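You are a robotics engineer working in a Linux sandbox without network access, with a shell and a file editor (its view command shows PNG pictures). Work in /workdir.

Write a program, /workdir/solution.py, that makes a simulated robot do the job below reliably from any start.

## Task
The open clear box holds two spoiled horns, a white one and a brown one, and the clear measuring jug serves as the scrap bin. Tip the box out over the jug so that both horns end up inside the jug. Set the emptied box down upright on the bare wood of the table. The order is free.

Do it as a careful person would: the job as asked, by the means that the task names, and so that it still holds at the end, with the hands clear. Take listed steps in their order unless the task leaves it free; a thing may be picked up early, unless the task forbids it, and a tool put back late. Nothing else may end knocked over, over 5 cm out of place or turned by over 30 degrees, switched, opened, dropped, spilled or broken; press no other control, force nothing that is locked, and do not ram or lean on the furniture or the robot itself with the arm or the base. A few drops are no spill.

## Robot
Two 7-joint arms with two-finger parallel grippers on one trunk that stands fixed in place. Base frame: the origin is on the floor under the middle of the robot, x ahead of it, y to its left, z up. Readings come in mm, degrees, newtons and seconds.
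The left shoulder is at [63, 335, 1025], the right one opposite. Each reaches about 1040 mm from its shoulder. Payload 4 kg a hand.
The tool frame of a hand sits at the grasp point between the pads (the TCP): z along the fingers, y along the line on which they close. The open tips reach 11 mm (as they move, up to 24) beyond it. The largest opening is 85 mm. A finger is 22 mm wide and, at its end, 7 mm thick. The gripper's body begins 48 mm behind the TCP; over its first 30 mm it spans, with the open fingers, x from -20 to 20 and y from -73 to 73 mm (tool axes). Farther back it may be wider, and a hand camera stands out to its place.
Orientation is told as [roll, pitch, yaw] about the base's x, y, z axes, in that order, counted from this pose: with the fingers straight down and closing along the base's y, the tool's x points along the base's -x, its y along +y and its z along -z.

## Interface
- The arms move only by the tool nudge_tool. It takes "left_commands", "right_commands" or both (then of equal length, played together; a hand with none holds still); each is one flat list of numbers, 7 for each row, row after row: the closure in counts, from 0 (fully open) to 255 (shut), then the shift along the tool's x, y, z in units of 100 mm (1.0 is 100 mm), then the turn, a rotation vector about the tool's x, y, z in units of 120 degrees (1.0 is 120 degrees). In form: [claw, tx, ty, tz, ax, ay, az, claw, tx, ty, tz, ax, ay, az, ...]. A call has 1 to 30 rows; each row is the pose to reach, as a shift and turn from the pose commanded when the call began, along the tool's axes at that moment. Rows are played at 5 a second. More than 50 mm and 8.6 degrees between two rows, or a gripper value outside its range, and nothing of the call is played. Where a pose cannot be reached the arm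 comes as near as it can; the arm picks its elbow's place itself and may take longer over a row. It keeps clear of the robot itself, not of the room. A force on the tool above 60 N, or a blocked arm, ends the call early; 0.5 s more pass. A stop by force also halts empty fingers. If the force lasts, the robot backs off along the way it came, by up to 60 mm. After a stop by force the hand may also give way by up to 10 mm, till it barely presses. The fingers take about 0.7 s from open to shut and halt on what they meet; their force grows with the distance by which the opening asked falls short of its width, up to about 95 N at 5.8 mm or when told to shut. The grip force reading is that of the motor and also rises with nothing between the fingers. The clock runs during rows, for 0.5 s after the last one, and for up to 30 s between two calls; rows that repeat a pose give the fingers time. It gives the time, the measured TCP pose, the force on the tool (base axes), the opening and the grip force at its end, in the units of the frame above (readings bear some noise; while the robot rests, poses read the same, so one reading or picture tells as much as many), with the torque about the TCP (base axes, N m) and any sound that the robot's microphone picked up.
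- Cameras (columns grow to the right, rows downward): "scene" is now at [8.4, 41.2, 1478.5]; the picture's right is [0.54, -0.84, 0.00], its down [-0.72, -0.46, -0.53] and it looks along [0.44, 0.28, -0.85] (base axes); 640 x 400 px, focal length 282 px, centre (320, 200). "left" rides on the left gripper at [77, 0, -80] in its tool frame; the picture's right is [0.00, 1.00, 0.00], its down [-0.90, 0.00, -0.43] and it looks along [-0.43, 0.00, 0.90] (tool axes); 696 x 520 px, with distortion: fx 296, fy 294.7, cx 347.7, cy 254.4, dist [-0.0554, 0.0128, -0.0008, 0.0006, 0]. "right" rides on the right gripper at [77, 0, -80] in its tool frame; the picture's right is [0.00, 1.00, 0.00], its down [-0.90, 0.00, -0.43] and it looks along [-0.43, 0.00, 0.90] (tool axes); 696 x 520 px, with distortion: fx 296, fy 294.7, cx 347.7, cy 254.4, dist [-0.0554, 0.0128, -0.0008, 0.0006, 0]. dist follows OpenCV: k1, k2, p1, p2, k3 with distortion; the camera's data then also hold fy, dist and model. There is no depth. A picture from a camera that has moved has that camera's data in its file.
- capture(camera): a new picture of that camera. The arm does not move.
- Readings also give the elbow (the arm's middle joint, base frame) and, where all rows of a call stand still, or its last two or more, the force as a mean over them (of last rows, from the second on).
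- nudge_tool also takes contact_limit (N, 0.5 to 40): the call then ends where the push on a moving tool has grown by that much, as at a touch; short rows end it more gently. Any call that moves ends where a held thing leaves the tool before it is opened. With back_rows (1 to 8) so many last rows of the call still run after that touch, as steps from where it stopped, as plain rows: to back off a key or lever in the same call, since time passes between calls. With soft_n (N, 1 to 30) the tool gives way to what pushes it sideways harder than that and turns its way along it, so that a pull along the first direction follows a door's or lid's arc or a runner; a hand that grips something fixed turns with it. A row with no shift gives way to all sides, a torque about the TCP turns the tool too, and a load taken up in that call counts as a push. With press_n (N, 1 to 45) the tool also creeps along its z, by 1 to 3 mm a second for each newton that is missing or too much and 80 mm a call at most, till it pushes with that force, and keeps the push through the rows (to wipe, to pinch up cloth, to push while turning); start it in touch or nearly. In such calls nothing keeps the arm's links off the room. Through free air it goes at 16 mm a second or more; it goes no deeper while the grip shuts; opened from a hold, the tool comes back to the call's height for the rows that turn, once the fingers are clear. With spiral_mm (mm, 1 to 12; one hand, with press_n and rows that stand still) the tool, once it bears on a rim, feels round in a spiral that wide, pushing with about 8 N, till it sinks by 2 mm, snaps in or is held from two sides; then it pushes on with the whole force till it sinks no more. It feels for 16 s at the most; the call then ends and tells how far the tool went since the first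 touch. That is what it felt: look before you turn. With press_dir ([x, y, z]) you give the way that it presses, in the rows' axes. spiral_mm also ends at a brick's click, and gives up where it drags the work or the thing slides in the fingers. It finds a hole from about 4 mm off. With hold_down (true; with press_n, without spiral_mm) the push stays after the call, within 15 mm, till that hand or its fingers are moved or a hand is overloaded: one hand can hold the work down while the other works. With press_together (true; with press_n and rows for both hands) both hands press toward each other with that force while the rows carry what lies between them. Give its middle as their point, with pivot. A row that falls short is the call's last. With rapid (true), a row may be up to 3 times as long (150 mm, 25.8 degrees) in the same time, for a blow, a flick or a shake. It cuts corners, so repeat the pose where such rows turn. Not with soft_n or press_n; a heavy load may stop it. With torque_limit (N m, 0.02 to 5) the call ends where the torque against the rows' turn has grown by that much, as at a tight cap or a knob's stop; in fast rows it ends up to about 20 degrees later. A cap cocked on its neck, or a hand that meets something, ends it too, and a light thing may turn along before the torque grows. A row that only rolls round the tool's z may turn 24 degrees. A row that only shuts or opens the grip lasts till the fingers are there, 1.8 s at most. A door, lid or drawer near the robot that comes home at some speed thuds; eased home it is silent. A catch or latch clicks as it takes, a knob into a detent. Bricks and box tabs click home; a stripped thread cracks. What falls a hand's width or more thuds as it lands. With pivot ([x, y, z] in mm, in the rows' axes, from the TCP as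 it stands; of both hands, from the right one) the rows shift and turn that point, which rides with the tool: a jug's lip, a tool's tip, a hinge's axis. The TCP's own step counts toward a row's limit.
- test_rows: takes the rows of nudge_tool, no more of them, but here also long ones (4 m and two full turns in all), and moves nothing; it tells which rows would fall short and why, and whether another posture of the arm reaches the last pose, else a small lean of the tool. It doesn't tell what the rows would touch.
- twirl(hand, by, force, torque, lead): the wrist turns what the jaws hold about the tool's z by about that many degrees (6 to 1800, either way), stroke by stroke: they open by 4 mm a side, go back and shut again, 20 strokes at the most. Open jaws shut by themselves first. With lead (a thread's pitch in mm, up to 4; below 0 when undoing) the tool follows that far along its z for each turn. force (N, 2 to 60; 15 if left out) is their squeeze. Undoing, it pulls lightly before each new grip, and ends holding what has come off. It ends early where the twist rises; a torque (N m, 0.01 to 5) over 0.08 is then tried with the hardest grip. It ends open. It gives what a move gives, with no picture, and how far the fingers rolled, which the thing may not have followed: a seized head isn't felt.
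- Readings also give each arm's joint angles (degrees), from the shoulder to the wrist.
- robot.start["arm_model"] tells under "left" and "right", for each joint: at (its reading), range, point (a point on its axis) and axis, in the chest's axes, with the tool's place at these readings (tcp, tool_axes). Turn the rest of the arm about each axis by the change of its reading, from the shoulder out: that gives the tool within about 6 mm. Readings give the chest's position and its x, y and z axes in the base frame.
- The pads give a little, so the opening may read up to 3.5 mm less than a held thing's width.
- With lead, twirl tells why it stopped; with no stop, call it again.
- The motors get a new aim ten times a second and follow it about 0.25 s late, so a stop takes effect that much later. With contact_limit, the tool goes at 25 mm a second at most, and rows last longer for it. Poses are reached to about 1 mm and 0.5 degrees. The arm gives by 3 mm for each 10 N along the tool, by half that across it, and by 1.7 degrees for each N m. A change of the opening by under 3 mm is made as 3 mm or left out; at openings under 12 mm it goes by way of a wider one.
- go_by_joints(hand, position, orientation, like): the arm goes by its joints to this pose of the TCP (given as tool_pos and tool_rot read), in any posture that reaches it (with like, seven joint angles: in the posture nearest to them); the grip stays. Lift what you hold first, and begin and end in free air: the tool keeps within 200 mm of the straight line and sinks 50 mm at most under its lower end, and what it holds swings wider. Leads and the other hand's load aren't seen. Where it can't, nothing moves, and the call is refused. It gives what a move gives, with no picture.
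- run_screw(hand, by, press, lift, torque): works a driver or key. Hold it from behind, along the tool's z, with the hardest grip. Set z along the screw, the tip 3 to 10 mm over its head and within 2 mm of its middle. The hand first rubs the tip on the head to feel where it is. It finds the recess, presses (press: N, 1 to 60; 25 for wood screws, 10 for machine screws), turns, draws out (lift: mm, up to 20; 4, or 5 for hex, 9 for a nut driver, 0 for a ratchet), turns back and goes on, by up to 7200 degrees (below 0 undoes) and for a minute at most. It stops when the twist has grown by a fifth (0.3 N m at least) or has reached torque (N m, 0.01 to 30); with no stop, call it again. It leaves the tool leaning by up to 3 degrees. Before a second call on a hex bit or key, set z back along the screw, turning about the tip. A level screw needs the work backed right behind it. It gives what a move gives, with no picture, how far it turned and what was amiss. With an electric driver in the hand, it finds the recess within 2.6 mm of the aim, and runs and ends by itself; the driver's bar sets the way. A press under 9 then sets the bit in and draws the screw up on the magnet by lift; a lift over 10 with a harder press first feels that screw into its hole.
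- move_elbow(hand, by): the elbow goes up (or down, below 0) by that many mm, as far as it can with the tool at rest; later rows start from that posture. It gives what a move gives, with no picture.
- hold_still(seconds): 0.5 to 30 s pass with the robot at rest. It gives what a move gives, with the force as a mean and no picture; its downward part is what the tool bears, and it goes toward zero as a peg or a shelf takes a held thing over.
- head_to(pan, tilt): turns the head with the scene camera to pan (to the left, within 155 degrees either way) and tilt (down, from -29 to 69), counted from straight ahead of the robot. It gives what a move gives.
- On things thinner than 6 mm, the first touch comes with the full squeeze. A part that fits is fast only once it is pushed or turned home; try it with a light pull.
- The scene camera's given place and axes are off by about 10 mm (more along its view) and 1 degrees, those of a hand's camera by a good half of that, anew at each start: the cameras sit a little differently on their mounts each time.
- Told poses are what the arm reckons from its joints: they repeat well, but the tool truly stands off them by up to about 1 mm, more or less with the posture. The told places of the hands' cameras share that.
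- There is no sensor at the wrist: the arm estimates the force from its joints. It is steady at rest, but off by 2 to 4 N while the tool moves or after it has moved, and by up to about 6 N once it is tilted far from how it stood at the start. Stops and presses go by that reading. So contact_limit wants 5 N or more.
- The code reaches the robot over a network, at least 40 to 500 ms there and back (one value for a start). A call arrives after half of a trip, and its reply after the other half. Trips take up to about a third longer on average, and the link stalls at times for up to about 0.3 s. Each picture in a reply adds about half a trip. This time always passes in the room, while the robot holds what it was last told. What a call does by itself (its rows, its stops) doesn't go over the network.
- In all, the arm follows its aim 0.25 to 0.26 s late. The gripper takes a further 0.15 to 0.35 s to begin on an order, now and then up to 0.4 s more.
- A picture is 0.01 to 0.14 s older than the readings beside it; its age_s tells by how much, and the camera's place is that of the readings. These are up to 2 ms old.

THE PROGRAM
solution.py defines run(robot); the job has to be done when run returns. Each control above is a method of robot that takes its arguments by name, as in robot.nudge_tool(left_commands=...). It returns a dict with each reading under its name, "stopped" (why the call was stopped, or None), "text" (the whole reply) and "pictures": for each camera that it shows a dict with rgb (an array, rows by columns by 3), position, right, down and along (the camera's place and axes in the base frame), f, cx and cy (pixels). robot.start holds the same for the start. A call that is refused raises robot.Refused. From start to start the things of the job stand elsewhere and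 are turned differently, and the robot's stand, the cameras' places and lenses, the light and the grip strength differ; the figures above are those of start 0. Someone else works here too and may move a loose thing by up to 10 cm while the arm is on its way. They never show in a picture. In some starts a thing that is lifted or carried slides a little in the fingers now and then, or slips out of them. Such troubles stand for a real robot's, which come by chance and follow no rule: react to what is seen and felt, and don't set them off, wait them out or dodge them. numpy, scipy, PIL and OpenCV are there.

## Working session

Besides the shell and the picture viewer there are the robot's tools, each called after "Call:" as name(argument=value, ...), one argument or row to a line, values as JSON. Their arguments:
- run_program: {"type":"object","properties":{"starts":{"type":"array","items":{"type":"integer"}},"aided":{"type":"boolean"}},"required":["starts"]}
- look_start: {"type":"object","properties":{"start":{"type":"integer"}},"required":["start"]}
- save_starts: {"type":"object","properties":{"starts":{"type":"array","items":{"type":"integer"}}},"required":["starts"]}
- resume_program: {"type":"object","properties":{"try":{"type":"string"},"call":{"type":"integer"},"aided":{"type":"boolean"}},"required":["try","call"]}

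Start 0 reads:
time: 0.0
left_tool_pos: [332.6, 175.2, 1188.6]
left_tool_rot: [0.0, 0.0, -0.1]
left_wrist_force: [0.0, 0.0, 0.0]
left_moment: [0.0, 0.0, 0.0]
left_grip_width: 85.1
left_grasp_force: 0.0
left_joint angles: [28.5, 0.5, -0.8, 79.8, 0.0, 99.7, 150.7]
left_elbow: [66.0, 333.2, 1445.9]
right_tool_pos: [421.7, -184.0, 1155.5]
right_tool_rot: [0.0, 0.0, -0.1]
right_wrist_force: [0.0, 0.0, 0.0]
right_moment: [0.0, 0.0, 0.0]
right_grip_width: 85.1
right_grasp_force: 0.1
right_joint angles: [-2.9, 13.0, -33.1, 73.8, 7.1, 95.2, 151.0]
right_elbow: [150.8, -341.0, 1436.1]
chest position: [0.1, 0.2, 1024.6]
chest axes: [[1.0, -0.0004, 0.0], [0.0004, 1.0, 0.0], [0.0, 0.0, 1.0]]
head pan, tilt: [32.6, 58.3]
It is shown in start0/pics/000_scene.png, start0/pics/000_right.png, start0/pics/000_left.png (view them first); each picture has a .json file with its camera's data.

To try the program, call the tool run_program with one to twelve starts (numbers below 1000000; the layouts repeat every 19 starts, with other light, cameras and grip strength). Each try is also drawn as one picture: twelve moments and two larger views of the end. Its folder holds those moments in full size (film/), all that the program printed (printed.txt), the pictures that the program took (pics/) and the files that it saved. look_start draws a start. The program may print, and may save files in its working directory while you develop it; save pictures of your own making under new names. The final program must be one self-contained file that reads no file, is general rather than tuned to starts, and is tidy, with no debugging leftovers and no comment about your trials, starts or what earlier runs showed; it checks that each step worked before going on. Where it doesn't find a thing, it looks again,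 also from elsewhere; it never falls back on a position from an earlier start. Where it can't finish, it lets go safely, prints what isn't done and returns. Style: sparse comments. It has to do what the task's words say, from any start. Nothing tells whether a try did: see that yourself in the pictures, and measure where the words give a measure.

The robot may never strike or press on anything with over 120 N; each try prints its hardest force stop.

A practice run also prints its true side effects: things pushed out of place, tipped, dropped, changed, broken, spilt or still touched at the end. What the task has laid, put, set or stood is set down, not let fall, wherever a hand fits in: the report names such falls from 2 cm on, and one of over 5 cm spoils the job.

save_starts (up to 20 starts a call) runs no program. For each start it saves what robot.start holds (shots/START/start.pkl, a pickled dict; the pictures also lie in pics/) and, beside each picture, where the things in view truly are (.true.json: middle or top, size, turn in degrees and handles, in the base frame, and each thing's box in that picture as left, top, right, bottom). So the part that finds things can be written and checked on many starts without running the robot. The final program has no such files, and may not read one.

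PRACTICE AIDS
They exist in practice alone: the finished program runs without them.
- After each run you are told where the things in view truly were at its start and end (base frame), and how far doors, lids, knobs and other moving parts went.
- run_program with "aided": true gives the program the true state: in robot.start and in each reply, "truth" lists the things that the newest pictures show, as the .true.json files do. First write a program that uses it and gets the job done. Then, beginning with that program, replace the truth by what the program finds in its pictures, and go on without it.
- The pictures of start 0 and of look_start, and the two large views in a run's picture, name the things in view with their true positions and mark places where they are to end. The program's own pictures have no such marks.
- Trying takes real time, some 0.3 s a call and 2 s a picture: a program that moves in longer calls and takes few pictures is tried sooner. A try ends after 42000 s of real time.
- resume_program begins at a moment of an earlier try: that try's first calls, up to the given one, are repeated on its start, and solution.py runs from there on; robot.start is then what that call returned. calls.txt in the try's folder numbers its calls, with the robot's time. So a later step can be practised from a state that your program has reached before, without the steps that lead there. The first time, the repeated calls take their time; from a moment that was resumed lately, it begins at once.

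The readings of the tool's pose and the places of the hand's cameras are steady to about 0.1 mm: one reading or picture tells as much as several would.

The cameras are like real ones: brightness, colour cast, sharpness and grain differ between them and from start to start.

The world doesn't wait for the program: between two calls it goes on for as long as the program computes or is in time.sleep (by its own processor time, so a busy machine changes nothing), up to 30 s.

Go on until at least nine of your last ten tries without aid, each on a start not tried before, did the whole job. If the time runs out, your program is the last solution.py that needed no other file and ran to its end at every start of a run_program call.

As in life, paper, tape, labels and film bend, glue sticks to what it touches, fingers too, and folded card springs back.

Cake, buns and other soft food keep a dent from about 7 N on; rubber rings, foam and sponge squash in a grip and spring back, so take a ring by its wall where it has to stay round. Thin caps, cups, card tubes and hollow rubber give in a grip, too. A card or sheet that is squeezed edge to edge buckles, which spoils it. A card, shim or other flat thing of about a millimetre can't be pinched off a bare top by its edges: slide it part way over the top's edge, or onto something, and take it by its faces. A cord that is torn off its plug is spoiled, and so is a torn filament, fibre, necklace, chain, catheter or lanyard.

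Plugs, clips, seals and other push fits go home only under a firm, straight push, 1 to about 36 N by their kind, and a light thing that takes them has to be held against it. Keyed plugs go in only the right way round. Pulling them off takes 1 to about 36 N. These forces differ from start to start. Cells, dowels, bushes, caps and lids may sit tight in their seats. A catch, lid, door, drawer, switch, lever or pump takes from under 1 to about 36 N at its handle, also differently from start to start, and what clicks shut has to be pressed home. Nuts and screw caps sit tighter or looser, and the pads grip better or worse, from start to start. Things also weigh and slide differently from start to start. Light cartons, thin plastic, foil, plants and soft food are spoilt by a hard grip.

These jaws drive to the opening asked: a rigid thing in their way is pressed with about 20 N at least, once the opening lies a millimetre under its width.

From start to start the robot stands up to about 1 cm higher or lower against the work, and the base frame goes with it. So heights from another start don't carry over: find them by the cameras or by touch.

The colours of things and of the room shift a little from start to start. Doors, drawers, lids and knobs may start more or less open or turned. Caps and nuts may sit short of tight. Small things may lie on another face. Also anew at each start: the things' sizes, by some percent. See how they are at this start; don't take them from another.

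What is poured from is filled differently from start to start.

```bash
cd /workdir; ls -laR . | head -50; cat start0/pics/*.json; nproc; python3 -c "import cv2, numpy, scipy; print(cv2.__version__, numpy.__version__, scipy.__version__)"; python3 --version
```

```text
.:
total 16
drwxr-xr-x  4 agent agent 4096 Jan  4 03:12 .
drwxr-xr-x 22 root  root  4096 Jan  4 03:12 ..
drwxr-xr-x  2 agent agent 4096 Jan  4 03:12 pics
drwxr-xr-x  3 agent agent 4096 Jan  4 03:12 start0

./pics:
total 8
drwxr-xr-x 2 agent agent 4096 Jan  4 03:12 .
drwxr-xr-x 4 agent agent 4096 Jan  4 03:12 ..

./start0:
total 12
drwxr-xr-x 3 agent agent 4096 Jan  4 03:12 .
drwxr-xr-x 4 agent agent 4096 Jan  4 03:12 ..
drwxr-xr-x 2 agent agent 4096 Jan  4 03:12 pics

./start0/pics:
total 1440
drwxr-xr-x 2 agent agent   4096 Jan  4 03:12 .
drwxr-xr-x 3 agent agent   4096 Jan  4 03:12 ..
-rw-r--r-- 1 agent agent    273 Jan  1  1970 000_left.json
-rw-r--r-- 1 agent agent 516861 Jan  1  1970 000_left.png
-rw-r--r-- 1 agent agent    271 Jan  1  1970 000_right.json
-rw-r--r-- 1 agent agent 500999 Jan  1  1970 000_right.png
-rw-r--r-- 1 agent agent    193 Jan  1  1970 000_scene.json
-rw-r--r-- 1 agent agent 429961 Jan  1  1970 000_scene.png
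{"position": [255.1, 175.5, 1268.1], "right": [0.0012, 1.0, -0.001], "down": [0.9027, -0.0006, 0.4304], "along": [0.4304, -0.0015, -0.9027], "f": 296.0, "cx": 347.7, "cy": 254.4, "fy": 294.7, "dist": [-0.0554, 0.0128, -0.0008, 0.0006, 0], "model": "radial", "age_s": 0.038}{"position": [345.7, -183.9, 1235.4], "right": [0.0011, 1.0, -0.0023], "down": [0.9026, 0.0, 0.4304], "along": [0.4304, -0.0024, -0.9026], "f": 296.0, "cx": 347.7, "cy": 254.4, "fy": 294.7, "dist": [-0.0554, 0.0128, -0.0008, 0.0006, 0], "model": "radial", "age_s": 0.038}{"position": [8.4, 41.2, 1478.5], "right": [0.5392, -0.8422, 0.0], "down": [-0.7165, -0.4587, -0.5255], "along": [0.4426, 0.2833, -0.8508], "f": 282.0, "cx": 320.0, "cy": 200.0, "age_s": 0.034}2
4.12.0 2.3.5 1.16.1
Python 3.13.15
```

View /workdir/start0/pics/000_scene.png

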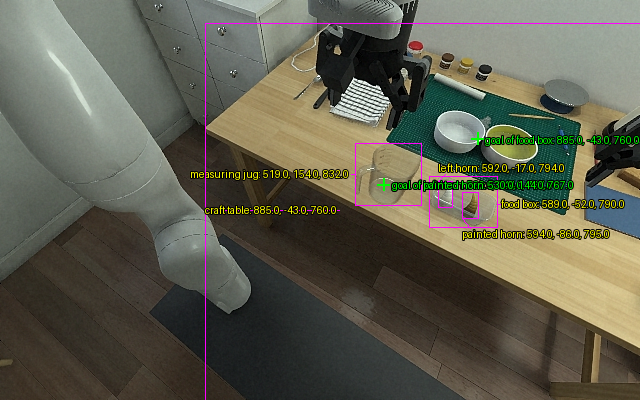

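View /workdir/start0/pics/000_right.png

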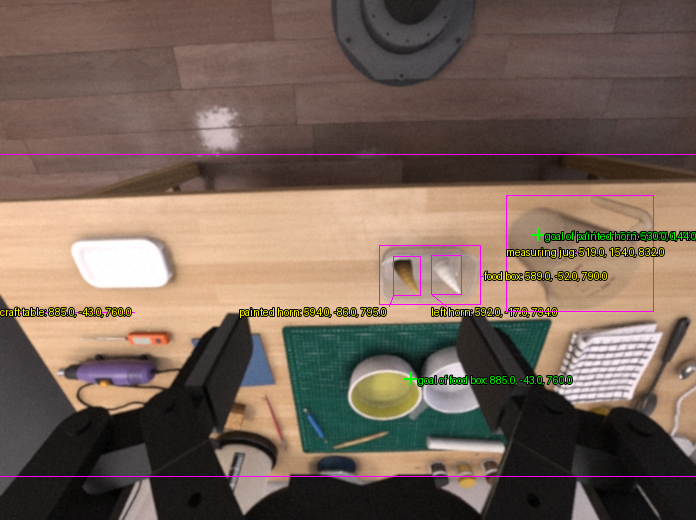

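View /workdir/start0/pics/000_left.png

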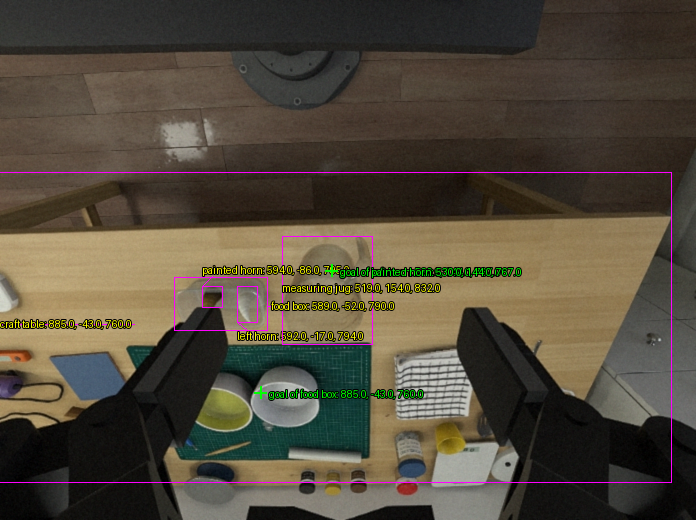

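Call:
save_starts(
  starts=[0,1,2,3,4,5,6,7,8,9,10,11,12,13,14,15,16,17,18,19],
)

```text
shots/0: start.pkl, pics/000_scene.true.json, pics/000_right.true.json, pics/000_left.true.json
shots/1: start.pkl, pics/000_scene.true.json, pics/000_right.true.json, pics/000_left.true.json
shots/2: start.pkl, pics/000_scene.true.json, pics/000_right.true.json, pics/000_left.true.json
shots/3: start.pkl, pics/000_scene.true.json, pics/000_right.true.json, pics/000_left.true.json
shots/4: start.pkl, pics/000_scene.true.json, pics/000_right.true.json, pics/000_left.true.json
shots/5: start.pkl, pics/000_scene.true.json, pics/000_right.true.json, pics/000_left.true.json
shots/6: start.pkl, pics/000_scene.true.json, pics/000_right.true.json, pics/000_left.true.json
shots/7: start.pkl, pics/000_scene.true.json, pics/000_right.true.json, pics/000_left.true.json
shots/8: start.pkl, pics/000_scene.true.json, pics/000_right.true.json, pics/000_left.true.json
shots/9: start.pkl, pics/000_scene.true.json, pics/000_right.true.json, pics/000_left.true.json
shots/10: start.pkl, pics/000_scene.true.json, pics/000_right.true.json, pics/000_left.true.json
shots/11: start.pkl, pics/000_scene.true.json, pics/000_right.true.json, pics/000_left.true.json
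shots/12: start.pkl, pics/000_scene.true.json, pics/000_right.true.json, pics/000_left.true.json
shots/13: start.pkl, pics/000_scene.true.json, pics/000_right.true.json, pics/000_left.true.json
shots/14: start.pkl, pics/000_scene.true.json, pics/000_right.true.json, pics/000_left.true.json
shots/15: start.pkl, pics/000_scene.true.json, pics/000_right.true.json, pics/000_left.true.json
shots/16: start.pkl, pics/000_scene.true.json, pics/000_right.true.json, pics/000_left.true.json
shots/17: start.pkl, pics/000_scene.true.json, pics/000_right.true.json, pics/000_left.true.json
shots/18: start.pkl, pics/000_scene.true.json, pics/000_right.true.json, pics/000_left.true.json
shots/19: start.pkl, pics/000_scene.true.json, pics/000_right.true.json, pics/000_left.true.json
```

```bash
cd /workdir; ls shots/0 shots/0/pics; cat shots/0/pics/*.true.json; python3 -c "
import pickle
d=pickle.load(open('shots/0/start.pkl','rb'))
for k,v in d.items():
    if k=='pictures':
        for c,p in v.items(): print(c,{a:(b if a!='rgb' else b.shape) for a,b in p.items()})
    else: print(k,v)
"
```

```text
shots/0:
pics
start.pkl

shots/0/pics:
000_left.json
000_left.png
000_left.true.json
000_right.json
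000_right.png
000_right.true.json
000_scene.json
000_scene.png
000_scene.true.json
{"time_s": 0.0, "things": [{"name": "left horn", "centre": [592.0, -17.0, 794.0], "size": [37.0, 44.0, 62.0], "yaw": -88.0, "tilt": 0, "foot_top_z": [764.0, 825.0], "box": [237, 286, 257, 322]}, {"name": "measuring jug", "centre": [519.0, 154.0, 832.0], "size": [173.0, 120.0, 145.0], "yaw": 139.0, "tilt": 0, "foot_top_z": [760.0, 905.0], "handles": [[458.0, 206.0, 839.0]], "box": [282, 236, 372, 344]}, {"name": "painted horn", "centre": [594.0, -86.0, 795.0], "size": [39.0, 42.0, 64.0], "yaw": -88.0, "tilt": 0, "foot_top_z": [764.0, 827.0], "box": [202, 286, 222, 307]}, {"name": "food box", "centre": [589.0, -52.0, 790.0], "size": [162.0, 90.0, 61.0], "yaw": -88.0, "tilt": 0, "foot_top_z": [760.0, 820.0], "box": [174, 277, 267, 330]}, {"name": "craft table", "top": [885.0, -43.0, 760.0], "size": [1660.0, 832.0], "yaw": -88.0, "box": [-14, 172, 671, 482]}]}{"time_s": 0.0, "things": [{"name": "left horn", "centre": [592.0, -17.0, 794.0], "size": [37.0, 44.0, 62.0], "yaw": -88.0, "tilt": 0, "foot_top_z": [764.0, 825.0], "box": [431, 255, 461, 294]}, {"name": "measuring jug", "centre": [519.0, 154.0, 832.0], "size": [173.0, 120.0, 145.0], "yaw": 139.0, "tilt": 0, "foot_top_z": [760.0, 905.0], "handles": [[458.0, 206.0, 839.0]], "box": [506, 195, 653, 311]}, {"name": "painted horn", "centre": [594.0, -86.0, 795.0], "size": [39.0, 42.0, 64.0], "yaw": -88.0, "tilt": 0, "foot_top_z": [764.0, 827.0], "box": [393, 256, 420, 295]}, {"name": "food box", "centre": [589.0, -52.0, 790.0], "size": [162.0, 90.0, 61.0], "yaw": -88.0, "tilt": 0, "foot_top_z": [760.0, 820.0], "box": [379, 245, 480, 304]}, {"name": "craft table", "top": [885.0, -43.0, 760.0], "size": [1660.0, 832.0], "yaw": -88.0, "box": [-14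, 154, 711, 476]}]}{"time_s": 0.0, "things": [{"name": "left horn", "centre": [592.0, -17.0, 794.0], "size": [37.0, 44.0, 62.0], "yaw": -88.0, "tilt": 0, "foot_top_z": [764.0, 825.0], "box": [438, 181, 452, 207]}, {"name": "measuring jug", "centre": [519.0, 154.0, 832.0], "size": [173.0, 120.0, 145.0], "yaw": 139.0, "tilt": 0, "foot_top_z": [760.0, 905.0], "handles": [[458.0, 206.0, 839.0]], "box": [355, 143, 421, 205]}, {"name": "painted horn", "centre": [594.0, -86.0, 795.0], "size": [39.0, 42.0, 64.0], "yaw": -88.0, "tilt": 0, "foot_top_z": [764.0, 827.0], "box": [462, 192, 478, 218]}, {"name": "food box", "centre": [589.0, -52.0, 790.0], "size": [162.0, 90.0, 61.0], "yaw": -88.0, "tilt": 0, "foot_top_z": [760.0, 820.0], "box": [429, 176, 497, 227]}, {"name": "craft table", "top": [885.0, -43.0, 760.0], "size": [1660.0, 832.0], "yaw": -88.0, "box": [205, 23, 640, 400]}]}stopped None
text time: 0.0
left_tool_pos: [332.6, 175.2, 1188.6]
left_tool_rot: [0.0, 0.0, -0.1]
left_wrist_force: [0.0, 0.0, 0.0]
left_moment: [0.0, 0.0, 0.0]
left_grip_width: 85.1
left_grasp_force: 0.0
left_joint angles: [28.5, 0.5, -0.8, 79.8, 0.0, 99.7, 150.7]
left_elbow: [66.0, 333.2, 1445.9]
right_tool_pos: [421.7, -184.0, 1155.5]
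right_tool_rot: [0.0, 0.0, -0.1]
right_wrist_force: [0.0, 0.0, 0.0]
right_moment: [0.0, 0.0, 0.0]
right_grip_width: 85.1
right_grasp_force: 0.1
right_joint angles: [-2.9, 13.0, -33.1, 73.8, 7.1, 95.2, 151.0]
right_elbow: [150.8, -341.0, 1436.1]
chest position: [0.1, 0.2, 1024.6]
chest axes: [[1.0, -0.0004, 0.0], [0.0004, 1.0, 0.0], [0.0, 0.0, 1.0]]
head pan, tilt: [32.6, 58.3]
time 0.0
left_tool_pos [332.6, 175.2, 1188.6]
left_tool_rot [0.0, 0.0, -0.1]
left_wrist_force [0.0, 0.0, 0.0]
left_moment [0.0, 0.0, 0.0]
left_grip_width 85.1
left_grasp_force 0.0
left_joint angles [28.5, 0.5, -0.8, 79.8, 0.0, 99.7, 150.7]
left_elbow [66.0, 333.2, 1445.9]
right_tool_pos [421.7, -184.0, 1155.5]
right_tool_rot [0.0, 0.0, -0.1]
right_wrist_force [0.0, 0.0, 0.0]
right_moment [0.0, 0.0, 0.0]
right_grip_width 85.1
right_grasp_force 0.1
right_joint angles [-2.9, 13.0, -33.1, 73.8, 7.1, 95.2, 151.0]
right_elbow [150.8, -341.0, 1436.1]
chest position [0.1, 0.2, 1024.6]
chest axes [[1.0, -0.0004, 0.0], [0.0004, 1.0, 0.0], [0.0, 0.0, 1.0]]
head pan, tilt [32.6, 58.3]
scene {'position': array([   8.4,   41.2, 1478.5]), 'right': array([ 0.5392, -0.8422,  0.    ]), 'down': array([-0.7165, -0.4587, -0.5255]), 'along': array([ 0.4426,  0.2833, -0.8508]), 'f': 282.0, 'cx': 320.0, 'cy': 200.0, 'age_s': 0.034, 'rgb': (400, 640, 3)}
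right {'position': array([ 345.7, -183.9, 1235.4]), 'right': array([ 0.0011,  1.    , -0.0023]), 'down': array([0.9026, 0.    , 0.4304]), 'along': array([ 0.4304, -0.0024, -0.9026]), 'f': 296.0, 'cx': 347.7, 'cy': 254.4, 'fy': 294.7, 'dist': array([-0.0554,  0.0128, -0.0008,  0.0006,  0.    ]), 'model': 'radial', 'age_s': 0.038, 'rgb': (520, 696, 3)}
left {'position': array([ 255.1,  175.5, 1268.1]), 'right': array([ 0.0012,  1.    , -0.001 ]), 'down': array([ 9.027e-01, -6.000e-04,  4.304e-01]), 'along': array([ 0.4304, -0.0015, -0.9027]), 'f': 296.0, 'cx': 347.7, 'cy': 254.4, 'fy': 294.7, 'dist': array([-0.0554,  0.0128, -0.0008,  0.0006,  0.    ]), 'model': 'radial', 'age_s': 0.038, 'rgb': (520, 696, 3)}
arm_model {'left': {'at': [28.51, 0.52, -0.81, 79.83, 0.01, 99.66, 150.71], 'range': [[-175.0, 175.0], [-126.0, 126.0], [-175.0, 175.0], [2.0, 145.0], [-175.0, 175.0], [-117.0, 117.0], [-175.0, 175.0]], 'point': [[60.0, 330.0, -128.4], [62.6, 334.7, 0.0], [67.3, 339.4, 210.4], [65.8, 332.9, 420.7], [241.9, 226.7, 455.7], [332.8, 175.4, 473.4], [332.7, 175.3, 306.0]], 'axis': [[0.0, 0.0, -1.0], [0.4774, 0.8787, 0.0], [0.008, -0.0043, 1.0], [0.4898, 0.8718, -0.0001], [0.8595, -0.4829, 0.1675], [0.4898, 0.8718, 0.0001], [-0.0002, 0.0003, -1.0]], 'slides': [False, False, False, False, False, False, False], 'tcp': [332.7, 175.4, 163.9], 'tool_axes': [[-1.0, 0.0007, 0.0002], [0.0007, 1.0, 0.0003], [-0.0002, 0.0003, -1.0]]}, 'right': {'at': [-2.85, 13.02, -33.11, 73.78, 7.13, 95.24, 151.04], 'range': [[-175.0, 175.0], [-126.0, 126.0], [-175.0, 175.0], [2.0, 145.0], [-175.0, 175.0], [-117.0, 117.0], [-175.0, 175.0]], 'point': [[60.0, -330.0, -128.4], [59.7, -335.4, 0.0], [106.8, -344.1, 205.0], [151.0, -340.9, 410.7], [329.5, -235.0, 430.5], [421.7, -183.8, 440.1], [421.7, -183.8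, 272.6]], 'axis': [[0.0, 0.0, 1.0], [0.0497, 0.9988, 0.0], [-0.225, 0.0112, -0.9743], [-0.4899, 0.863, 0.1231], [-0.8716, -0.4818, -0.0909], [-0.4837, 0.8752, -0.0006], [0.0001, 0.0007, 1.0]], 'slides': [False, False, False, False, False, False, False], 'tcp': [421.6, -183.9, 130.6], 'tool_axes': [[-1.0, 0.0005, 0.0001], [0.0005, 1.0, -0.0007], [-0.0001, -0.0007, -1.0]]}}
```

```bash
cd /workdir; cat > tab.py <<'E'
import json,pickle,glob,sys
for s in sorted(int(p.split('/')[-1]) for p in glob.glob('shots/*')):
    T={}
    for c in('scene','left','right'):
        for t in json.load(open(f'shots/{s}/pics/000_{c}.true.json'))['things']: T[t['name']]=t
    d=pickle.load(open(f'shots/{s}/start.pkl','rb'))
    print('==',s,d['left_tool_pos'],d['left_tool_rot'],d['right_tool_pos'],d['right_tool_rot'],d['head pan, tilt'],d['chest position'])
    for n,t in sorted(T.items()): print('   ',n,t.get('centre',t.get('top')),t['size'],t['yaw'],t.get('tilt'),t.get('foot_top_z'),t.get('handles',''))
E
python3 tab.py
python3 - <<'E'
from PIL import Image
for c in('scene','left','right'):
  for k in range(2):
    ims=[Image.open(f'/workdir/shots/{s}/pics/000_{c}.png') for s in range(k*9+1,k*9+10)]
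    w,h=ims[0].size
    M=Image.new('RGB',(w*3,h*3))
    for i,m in enumerate(ims): M.paste(m,((i%3)*w,(i//3)*h))
    M.save(f'/tmp/m_{c}{k}.png')
E
```

```text
== 0 [332.6, 175.2, 1188.6] [0.0, 0.0, -0.1] [421.7, -184.0, 1155.5] [0.0, 0.0, -0.1] [32.6, 58.3] [0.1, 0.2, 1024.6]
    craft table [885.0, -43.0, 760.0] [1660.0, 832.0] -88.0 None None 
    food box [589.0, -52.0, 790.0] [162.0, 90.0, 61.0] -88.0 0 [760.0, 820.0] 
    left horn [592.0, -17.0, 794.0] [37.0, 44.0, 62.0] -88.0 0 [764.0, 825.0] 
    measuring jug [519.0, 154.0, 832.0] [173.0, 120.0, 145.0] 139.0 0 [760.0, 905.0] [[458.0, 206.0, 839.0]]
    painted horn [594.0, -86.0, 795.0] [39.0, 42.0, 64.0] -88.0 0 [764.0, 827.0] 
== 1 [360.3, 109.8, 1202.8] [0.1, 0.0, 0.0] [333.3, -173.8, 1201.8] [-0.1, 0.0, 0.0] [27.9, 46.4] [-0.1, 0.0, 1024.6]
    craft table [871.0, -130.0, 756.0] [1660.0, 832.0] -89.0 None None 
    food box [575.0, -135.0, 786.0] [162.0, 90.0, 61.0] -89.0 0 [756.0, 816.0] 
    left horn [579.0, -99.0, 791.0] [37.0, 44.0, 62.0] -89.0 0 [760.0, 822.0] 
    measuring jug [558.0, 191.0, 828.0] [173.0, 120.0, 145.0] -52.0 0 [756.0, 901.0] [[608.0, 128.0, 836.0]]
    painted horn [579.0, -168.0, 792.0] [39.0, 42.0, 64.0] -89.0 0 [760.0, 823.0] 
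== 2 [356.4, 120.7, 1202.8] [0.0, 0.0, 0.0] [354.3, -127.1, 1157.8] [0.0, -0.1, 0.1] [27.1, 45.1] [0.1, -0.1, 1024.8]
    craft table [882.0, -146.0, 761.0] [1660.0, 832.0] -91.0 None None 
    food box [586.0, -139.0, 792.0] [162.0, 90.0, 61.0] -91.0 0 [761.0, 822.0] 
    left horn [590.0, -103.0, 796.0] [37.0, 44.0, 62.0] -91.0 0 [765.0, 827.0] 
    measuring jug [588.0, 216.0, 834.0] [173.0, 120.0, 145.0] -62.0 0 [761.0, 906.0] [[626.0, 144.0, 841.0]]
    painted horn [589.0, -172.0, 797.0] [39.0, 42.0, 64.0] -91.0 0 [765.0, 829.0] 
== 3 [337.3, 167.8, 1209.9] [0.1, 0.0, 0.0] [358.0, -115.0, 1164.5] [0.0, 0.1, 0.0] [30.3, 48.6] [-0.1, -0.1, 1025.0]
    craft table [895.0, -31.0, 768.0] [1660.0, 832.0] -85.0 None None 
    food box [600.0, -58.0, 799.0] [162.0, 90.0, 61.0] -85.0 0 [768.0, 829.0] 
    left horn [601.0, -23.0, 803.0] [37.0, 44.0, 62.0] -85.0 0 [772.0, 834.0] 
    measuring jug [536.0, 189.0, 841.0] [173.0, 120.0, 145.0] -76.0 0 [768.0, 913.0] [[555.0, 111.0, 848.0]]
    painted horn [607.0, -92.0, 804.0] [39.0, 42.0, 64.0] -85.0 0 [772.0, 836.0] 
== 4 [400.6, 224.7, 1161.0] [0.0, 0.0, -0.2] [341.5, -159.5, 1236.1] [0.0, 0.0, -0.2] [20.8, 58.6] [0.0, -0.1, 1024.8]
    craft table [833.0, -9.0, 765.0] [1660.0, 832.0] -85.0 None None 
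    food box [538.0, -35.0, 795.0] [162.0, 90.0, 61.0] -85.0 0 [765.0, 825.0] 
    left horn [539.0, 0.0, 800.0] [37.0, 44.0, 62.0] -85.0 0 [769.0, 831.0] 
    measuring jug [435.0, 175.0, 837.0] [173.0, 120.0, 145.0] 104.0 0 [765.0, 910.0] [[415.0, 253.0, 845.0]]
    painted horn [545.0, -69.0, 801.0] [39.0, 42.0, 64.0] -85.0 0 [769.0, 832.0] 
== 5 [397.9, 232.0, 1149.8] [0.1, 0.0, 0.1] [350.1, -137.1, 1205.5] [0.0, 0.0, 0.0] [18.3, 45.3] [0.1, 0.0, 1024.8]
    craft table [868.0, 8.0, 754.0] [1660.0, 832.0] -84.0 None None 
    food box [573.0, -22.0, 784.0] [162.0, 90.0, 61.0] -84.0 0 [754.0, 814.0] 
    left horn [573.0, 14.0, 789.0] [37.0, 44.0, 62.0] -84.0 0 [758.0, 820.0] 
    measuring jug [596.0, 249.0, 826.0] [173.0, 120.0, 145.0] -76.0 0 [754.0, 899.0] [[616.0, 172.0, 834.0]]
    painted horn [580.0, -55.0, 790.0] [39.0, 42.0, 64.0] -84.0 0 [758.0, 821.0] 
== 6 [358.6, 114.4, 1157.6] [0.0, 0.0, 0.0] [321.3, -196.8, 1193.3] [-0.1, 0.0, -0.1] [7.5, 55.2] [0.2, 0.0, 1024.7]
    craft table [819.0, -165.0, 762.0] [1660.0, 832.0] -96.0 None None 
    food box [524.0, -136.0, 792.0] [162.0, 90.0, 61.0] -96.0 0 [762.0, 822.0] 
    left horn [531.0, -101.0, 797.0] [37.0, 44.0, 62.0] -96.0 0 [766.0, 828.0] 
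    measuring jug [508.0, 188.0, 834.0] [173.0, 120.0, 145.0] 41.0 0 [762.0, 907.0] [[569.0, 241.0, 842.0]]
    painted horn [524.0, -169.0, 798.0] [39.0, 42.0, 64.0] -96.0 0 [766.0, 829.0] 
== 7 [344.9, 149.8, 1182.8] [0.0, 0.0, -0.1] [431.9, -156.7, 1148.1] [0.0, 0.0, 0.0] [31.9, 42.2] [0.1, -0.1, 1024.6]
    craft table [901.0, -4.0, 752.0] [1660.0, 832.0] -85.0 None None 
    food box [607.0, -29.0, 782.0] [162.0, 90.0, 61.0] -85.0 0 [752.0, 813.0] 
    left horn [607.0, 7.0, 787.0] [37.0, 44.0, 62.0] -85.0 0 [756.0, 818.0] 
    measuring jug [511.0, 232.0, 825.0] [173.0, 120.0, 145.0] 84.0 0 [752.0, 897.0] [[520.0, 312.0, 832.0]]
    painted horn [613.0, -62.0, 788.0] [39.0, 42.0, 64.0] -85.0 0 [756.0, 820.0] 
== 8 [368.7, 75.8, 1159.1] [0.0, 0.0, 0.1] [396.6, -233.3, 1159.5] [-0.1, -0.2, -0.1] [4.1, 38.7] [-0.1, -0.1, 1025.0]
    craft table [852.0, -199.0, 763.0] [1660.0, 832.0] -94.0 None None 
    food box [557.0, -179.0, 793.0] [162.0, 90.0, 61.0] -94.0 0 [763.0, 823.0] 
    left horn [563.0, -144.0, 798.0] [37.0, 44.0, 62.0] -94.0 0 [767.0, 829.0] 
    measuring jug [611.0, 150.0, 835.0] [173.0, 120.0, 145.0] 122.0 0 [763.0, 908.0] [[568.0, 218.0, 843.0]]
    painted horn [558.0, -213.0, 799.0] [39.0, 42.0, 64.0] -94.0 0 [767.0, 830.0] 
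== 9 [305.5, 219.5, 1228.0] [0.0, 0.0, 0.0] [356.5, -120.2, 1162.1] [0.0, -0.1, 0.1] [28.7, 46.0] [0.0, 0.1, 1024.8]
    craft table [854.0, -11.0, 766.0] [1660.0, 832.0] -84.0 None None 
    food box [560.0, -41.0, 796.0] [162.0, 90.0, 61.0] -84.0 0 [766.0, 827.0] 
    left horn [560.0, -5.0, 801.0] [37.0, 44.0, 62.0] -84.0 0 [770.0, 832.0] 
    measuring jug [467.0, 303.0, 839.0] [173.0, 120.0, 145.0] -135.0 0 [766.0, 911.0] [[410.0, 246.0, 846.0]]
    painted horn [567.0, -74.0, 802.0] [39.0, 42.0, 64.0] -84.0 0 [770.0, 834.0] 
== 10 [368.6, 275.1, 1182.0] [0.0, 0.0, -0.1] [371.4, -58.8, 1148.4] [0.0, 0.0, -0.1] [27.4, 46.8] [-0.0, -0.0, 1024.9]
    craft table [870.0, -15.0, 753.0] [1660.0, 832.0] -87.0 None None 
    food box [574.0, -32.0, 783.0] [162.0, 90.0, 61.0] -87.0 0 [752.0, 813.0] 
    left horn [576.0, 4.0, 787.0] [37.0, 44.0, 62.0] -87.0 0 [756.0, 818.0] 
    measuring jug [502.0, 378.0, 825.0] [173.0, 120.0, 145.0] -40.0 0 [752.0, 897.0] [[563.0, 326.0, 832.0]]
    painted horn [580.0, -65.0, 788.0] [39.0, 42.0, 64.0] -87.0 0 [756.0, 820.0] 
== 11 [353.4, 128.9, 1196.3] [0.0, 0.0, 0.0] [421.1, -183.5, 1149.5] [0.0, 0.2, 0.0] [23.2, 40.0] [0.2, 0.0, 1024.8]
    craft table [933.0, -75.0, 753.0] [1660.0, 832.0] -86.0 None None 
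    food box [637.0, -95.0, 783.0] [162.0, 90.0, 61.0] -86.0 0 [753.0, 814.0] 
    left horn [639.0, -59.0, 788.0] [37.0, 44.0, 62.0] -86.0 0 [757.0, 819.0] 
    measuring jug [617.0, 144.0, 825.0] [173.0, 120.0, 145.0] 1.0 0 [753.0, 898.0] [[698.0, 145.0, 833.0]]
    painted horn [643.0, -128.0, 789.0] [39.0, 42.0, 64.0] -86.0 0 [757.0, 821.0] 
== 12 [402.3, 221.8, 1162.0] [0.1, 0.0, 0.1] [351.6, -133.8, 1161.4] [0.0, 0.0, 0.0] [29.0, 51.7] [-0.1, -0.2, 1024.9]
    craft table [859.0, -77.0, 766.0] [1660.0, 832.0] -87.0 None None 
    food box [563.0, -94.0, 796.0] [162.0, 90.0, 61.0] -87.0 0 [766.0, 826.0] 
    left horn [565.0, -58.0, 800.0] [37.0, 44.0, 62.0] -87.0 0 [770.0, 831.0] 
    measuring jug [482.0, 284.0, 838.0] [173.0, 120.0, 145.0] -63.0 0 [766.0, 911.0] [[519.0, 212.0, 845.0]]
    painted horn [569.0, -127.0, 801.0] [39.0, 42.0, 64.0] -87.0 0 [770.0, 833.0] 
== 13 [321.1, 196.2, 1229.1] [0.0, 0.0, 0.0] [368.9, -72.0, 1149.4] [0.0, 0.0, 0.0] [19.4, 49.5] [0.1, 0.0, 1024.9]
    craft table [858.0, 4.0, 754.0] [1660.0, 832.0] -85.0 None None 
    food box [563.0, -19.0, 784.0] [162.0, 90.0, 61.0] -85.0 0 [753.0, 814.0] 
    left horn [564.0, 17.0, 788.0] [37.0, 44.0, 62.0] -85.0 0 [757.0, 819.0] 
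    measuring jug [477.0, 236.0, 826.0] [173.0, 120.0, 145.0] -86.0 0 [753.0, 898.0] [[482.0, 156.0, 833.0]]
    painted horn [569.0, -52.0, 789.0] [39.0, 42.0, 64.0] -85.0 0 [757.0, 821.0] 
== 14 [395.9, 233.4, 1162.7] [0.0, 0.0, 0.0] [358.7, -114.4, 1162.6] [0.0, 0.0, 0.0] [39.9, 55.8] [0.1, 0.1, 1024.9]
    craft table [912.0, -11.0, 767.0] [1660.0, 832.0] -83.0 None None 
    food box [618.0, -46.0, 797.0] [162.0, 90.0, 61.0] -83.0 0 [767.0, 827.0] 
    left horn [618.0, -10.0, 801.0] [37.0, 44.0, 62.0] -83.0 0 [771.0, 832.0] 
    measuring jug [567.0, 261.0, 839.0] [173.0, 120.0, 145.0] -95.0 0 [767.0, 912.0] [[560.0, 181.0, 846.0]]
    painted horn [626.0, -79.0, 802.0] [39.0, 42.0, 64.0] -83.0 0 [771.0, 834.0] 
== 15 [366.2, 86.6, 1163.4] [0.0, 0.0, 0.0] [317.3, -201.9, 1222.9] [0.0, 0.0, 0.0] [26.5, 60.4] [-0.0, -0.1, 1024.7]
    craft table [872.0, -192.0, 768.0] [1660.0, 832.0] -96.0 None None 
    food box [578.0, -158.0, 798.0] [162.0, 90.0, 61.0] -96.0 0 [768.0, 828.0] 
    left horn [586.0, -123.0, 803.0] [37.0, 44.0, 62.0] -96.0 0 [772.0, 834.0] 
    measuring jug [535.0, 45.0, 840.0] [173.0, 120.0, 145.0] -176.0 0 [768.0, 913.0] [[455.0, 39.0, 848.0]]
    painted horn [578.0, -192.0, 804.0] [39.0, 42.0, 64.0] -96.0 0 [772.0, 835.0] 
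== 16 [403.5, 220.6, 1160.2] [0.0, 0.0, 0.0] [363.3, -98.5, 1202.6] [0.0, 0.0, 0.0] [16.4, 39.9] [-0.1, -0.0, 1024.8]
    craft table [876.0, -110.0, 764.0] [1660.0, 832.0] -93.0 None None 
    food box [581.0, -92.0, 795.0] [162.0, 90.0, 61.0] -93.0 0 [764.0, 825.0] 
    left horn [587.0, -57.0, 799.0] [37.0, 44.0, 62.0] -93.0 0 [768.0, 830.0] 
    measuring jug [604.0, 294.0, 837.0] [173.0, 120.0, 145.0] 178.0 0 [764.0, 909.0] [[523.0, 297.0, 844.0]]
    painted horn [583.0, -126.0, 800.0] [39.0, 42.0, 64.0] -93.0 0 [768.0, 832.0] 
== 17 [363.7, 95.5, 1155.8] [0.0, 0.0, 0.0] [385.8, -251.7, 1181.2] [0.0, 0.0, 0.0] [22.0, 52.7] [0.1, -0.0, 1024.9]
    craft table [850.0, -171.0, 760.0] [1660.0, 832.0] -94.0 None None 
    food box [555.0, -149.0, 790.0] [162.0, 90.0, 61.0] -94.0 0 [760.0, 821.0] 
    left horn [561.0, -114.0, 795.0] [37.0, 44.0, 62.0] -94.0 0 [764.0, 826.0] 
    measuring jug [587.0, 131.0, 832.0] [173.0, 120.0, 145.0] -28.0 0 [760.0, 905.0] [[658.0, 92.0, 840.0]]
    painted horn [556.0, -183.0, 796.0] [39.0, 42.0, 64.0] -94.0 0 [764.0, 828.0] 
== 18 [360.8, 285.8, 1181.1] [0.0, -0.1, 0.0] [369.0, -74.3, 1147.2] [0.1, 0.0, 0.0] [40.5, 49.8] [0.0, 0.0, 1024.8]
    craft table [895.0, 16.0, 752.0] [1660.0, 832.0] -85.0 None None 
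    food box [600.0, -9.0, 782.0] [162.0, 90.0, 61.0] -85.0 0 [751.0, 812.0] 
    left horn [601.0, 27.0, 786.0] [37.0, 44.0, 62.0] -85.0 0 [755.0, 817.0] 
    measuring jug [528.0, 425.0, 824.0] [173.0, 120.0, 145.0] 46.0 0 [751.0, 896.0] [[584.0, 483.0, 831.0]]
    painted horn [607.0, -42.0, 787.0] [39.0, 42.0, 64.0] -85.0 0 [755.0, 819.0] 
== 19 [332.9, 176.0, 1225.5] [0.0, 0.0, -0.1] [346.7, -146.2, 1223.5] [0.0, 0.0, -0.1] [24.4, 54.1] [-0.1, -0.0, 1024.7]
    craft table [885.0, -43.0, 760.0] [1660.0, 832.0] -88.0 None None 
    food box [589.0, -52.0, 790.0] [162.0, 90.0, 61.0] -88.0 0 [760.0, 820.0] 
    left horn [592.0, -17.0, 794.0] [37.0, 44.0, 62.0] -88.0 0 [764.0, 825.0] 
    measuring jug [519.0, 154.0, 832.0] [173.0, 120.0, 145.0] 139.0 0 [760.0, 905.0] [[458.0, 206.0, 839.0]]
    painted horn [594.0, -86.0, 795.0] [39.0, 42.0, 64.0] -88.0 0 [764.0, 827.0] 
```

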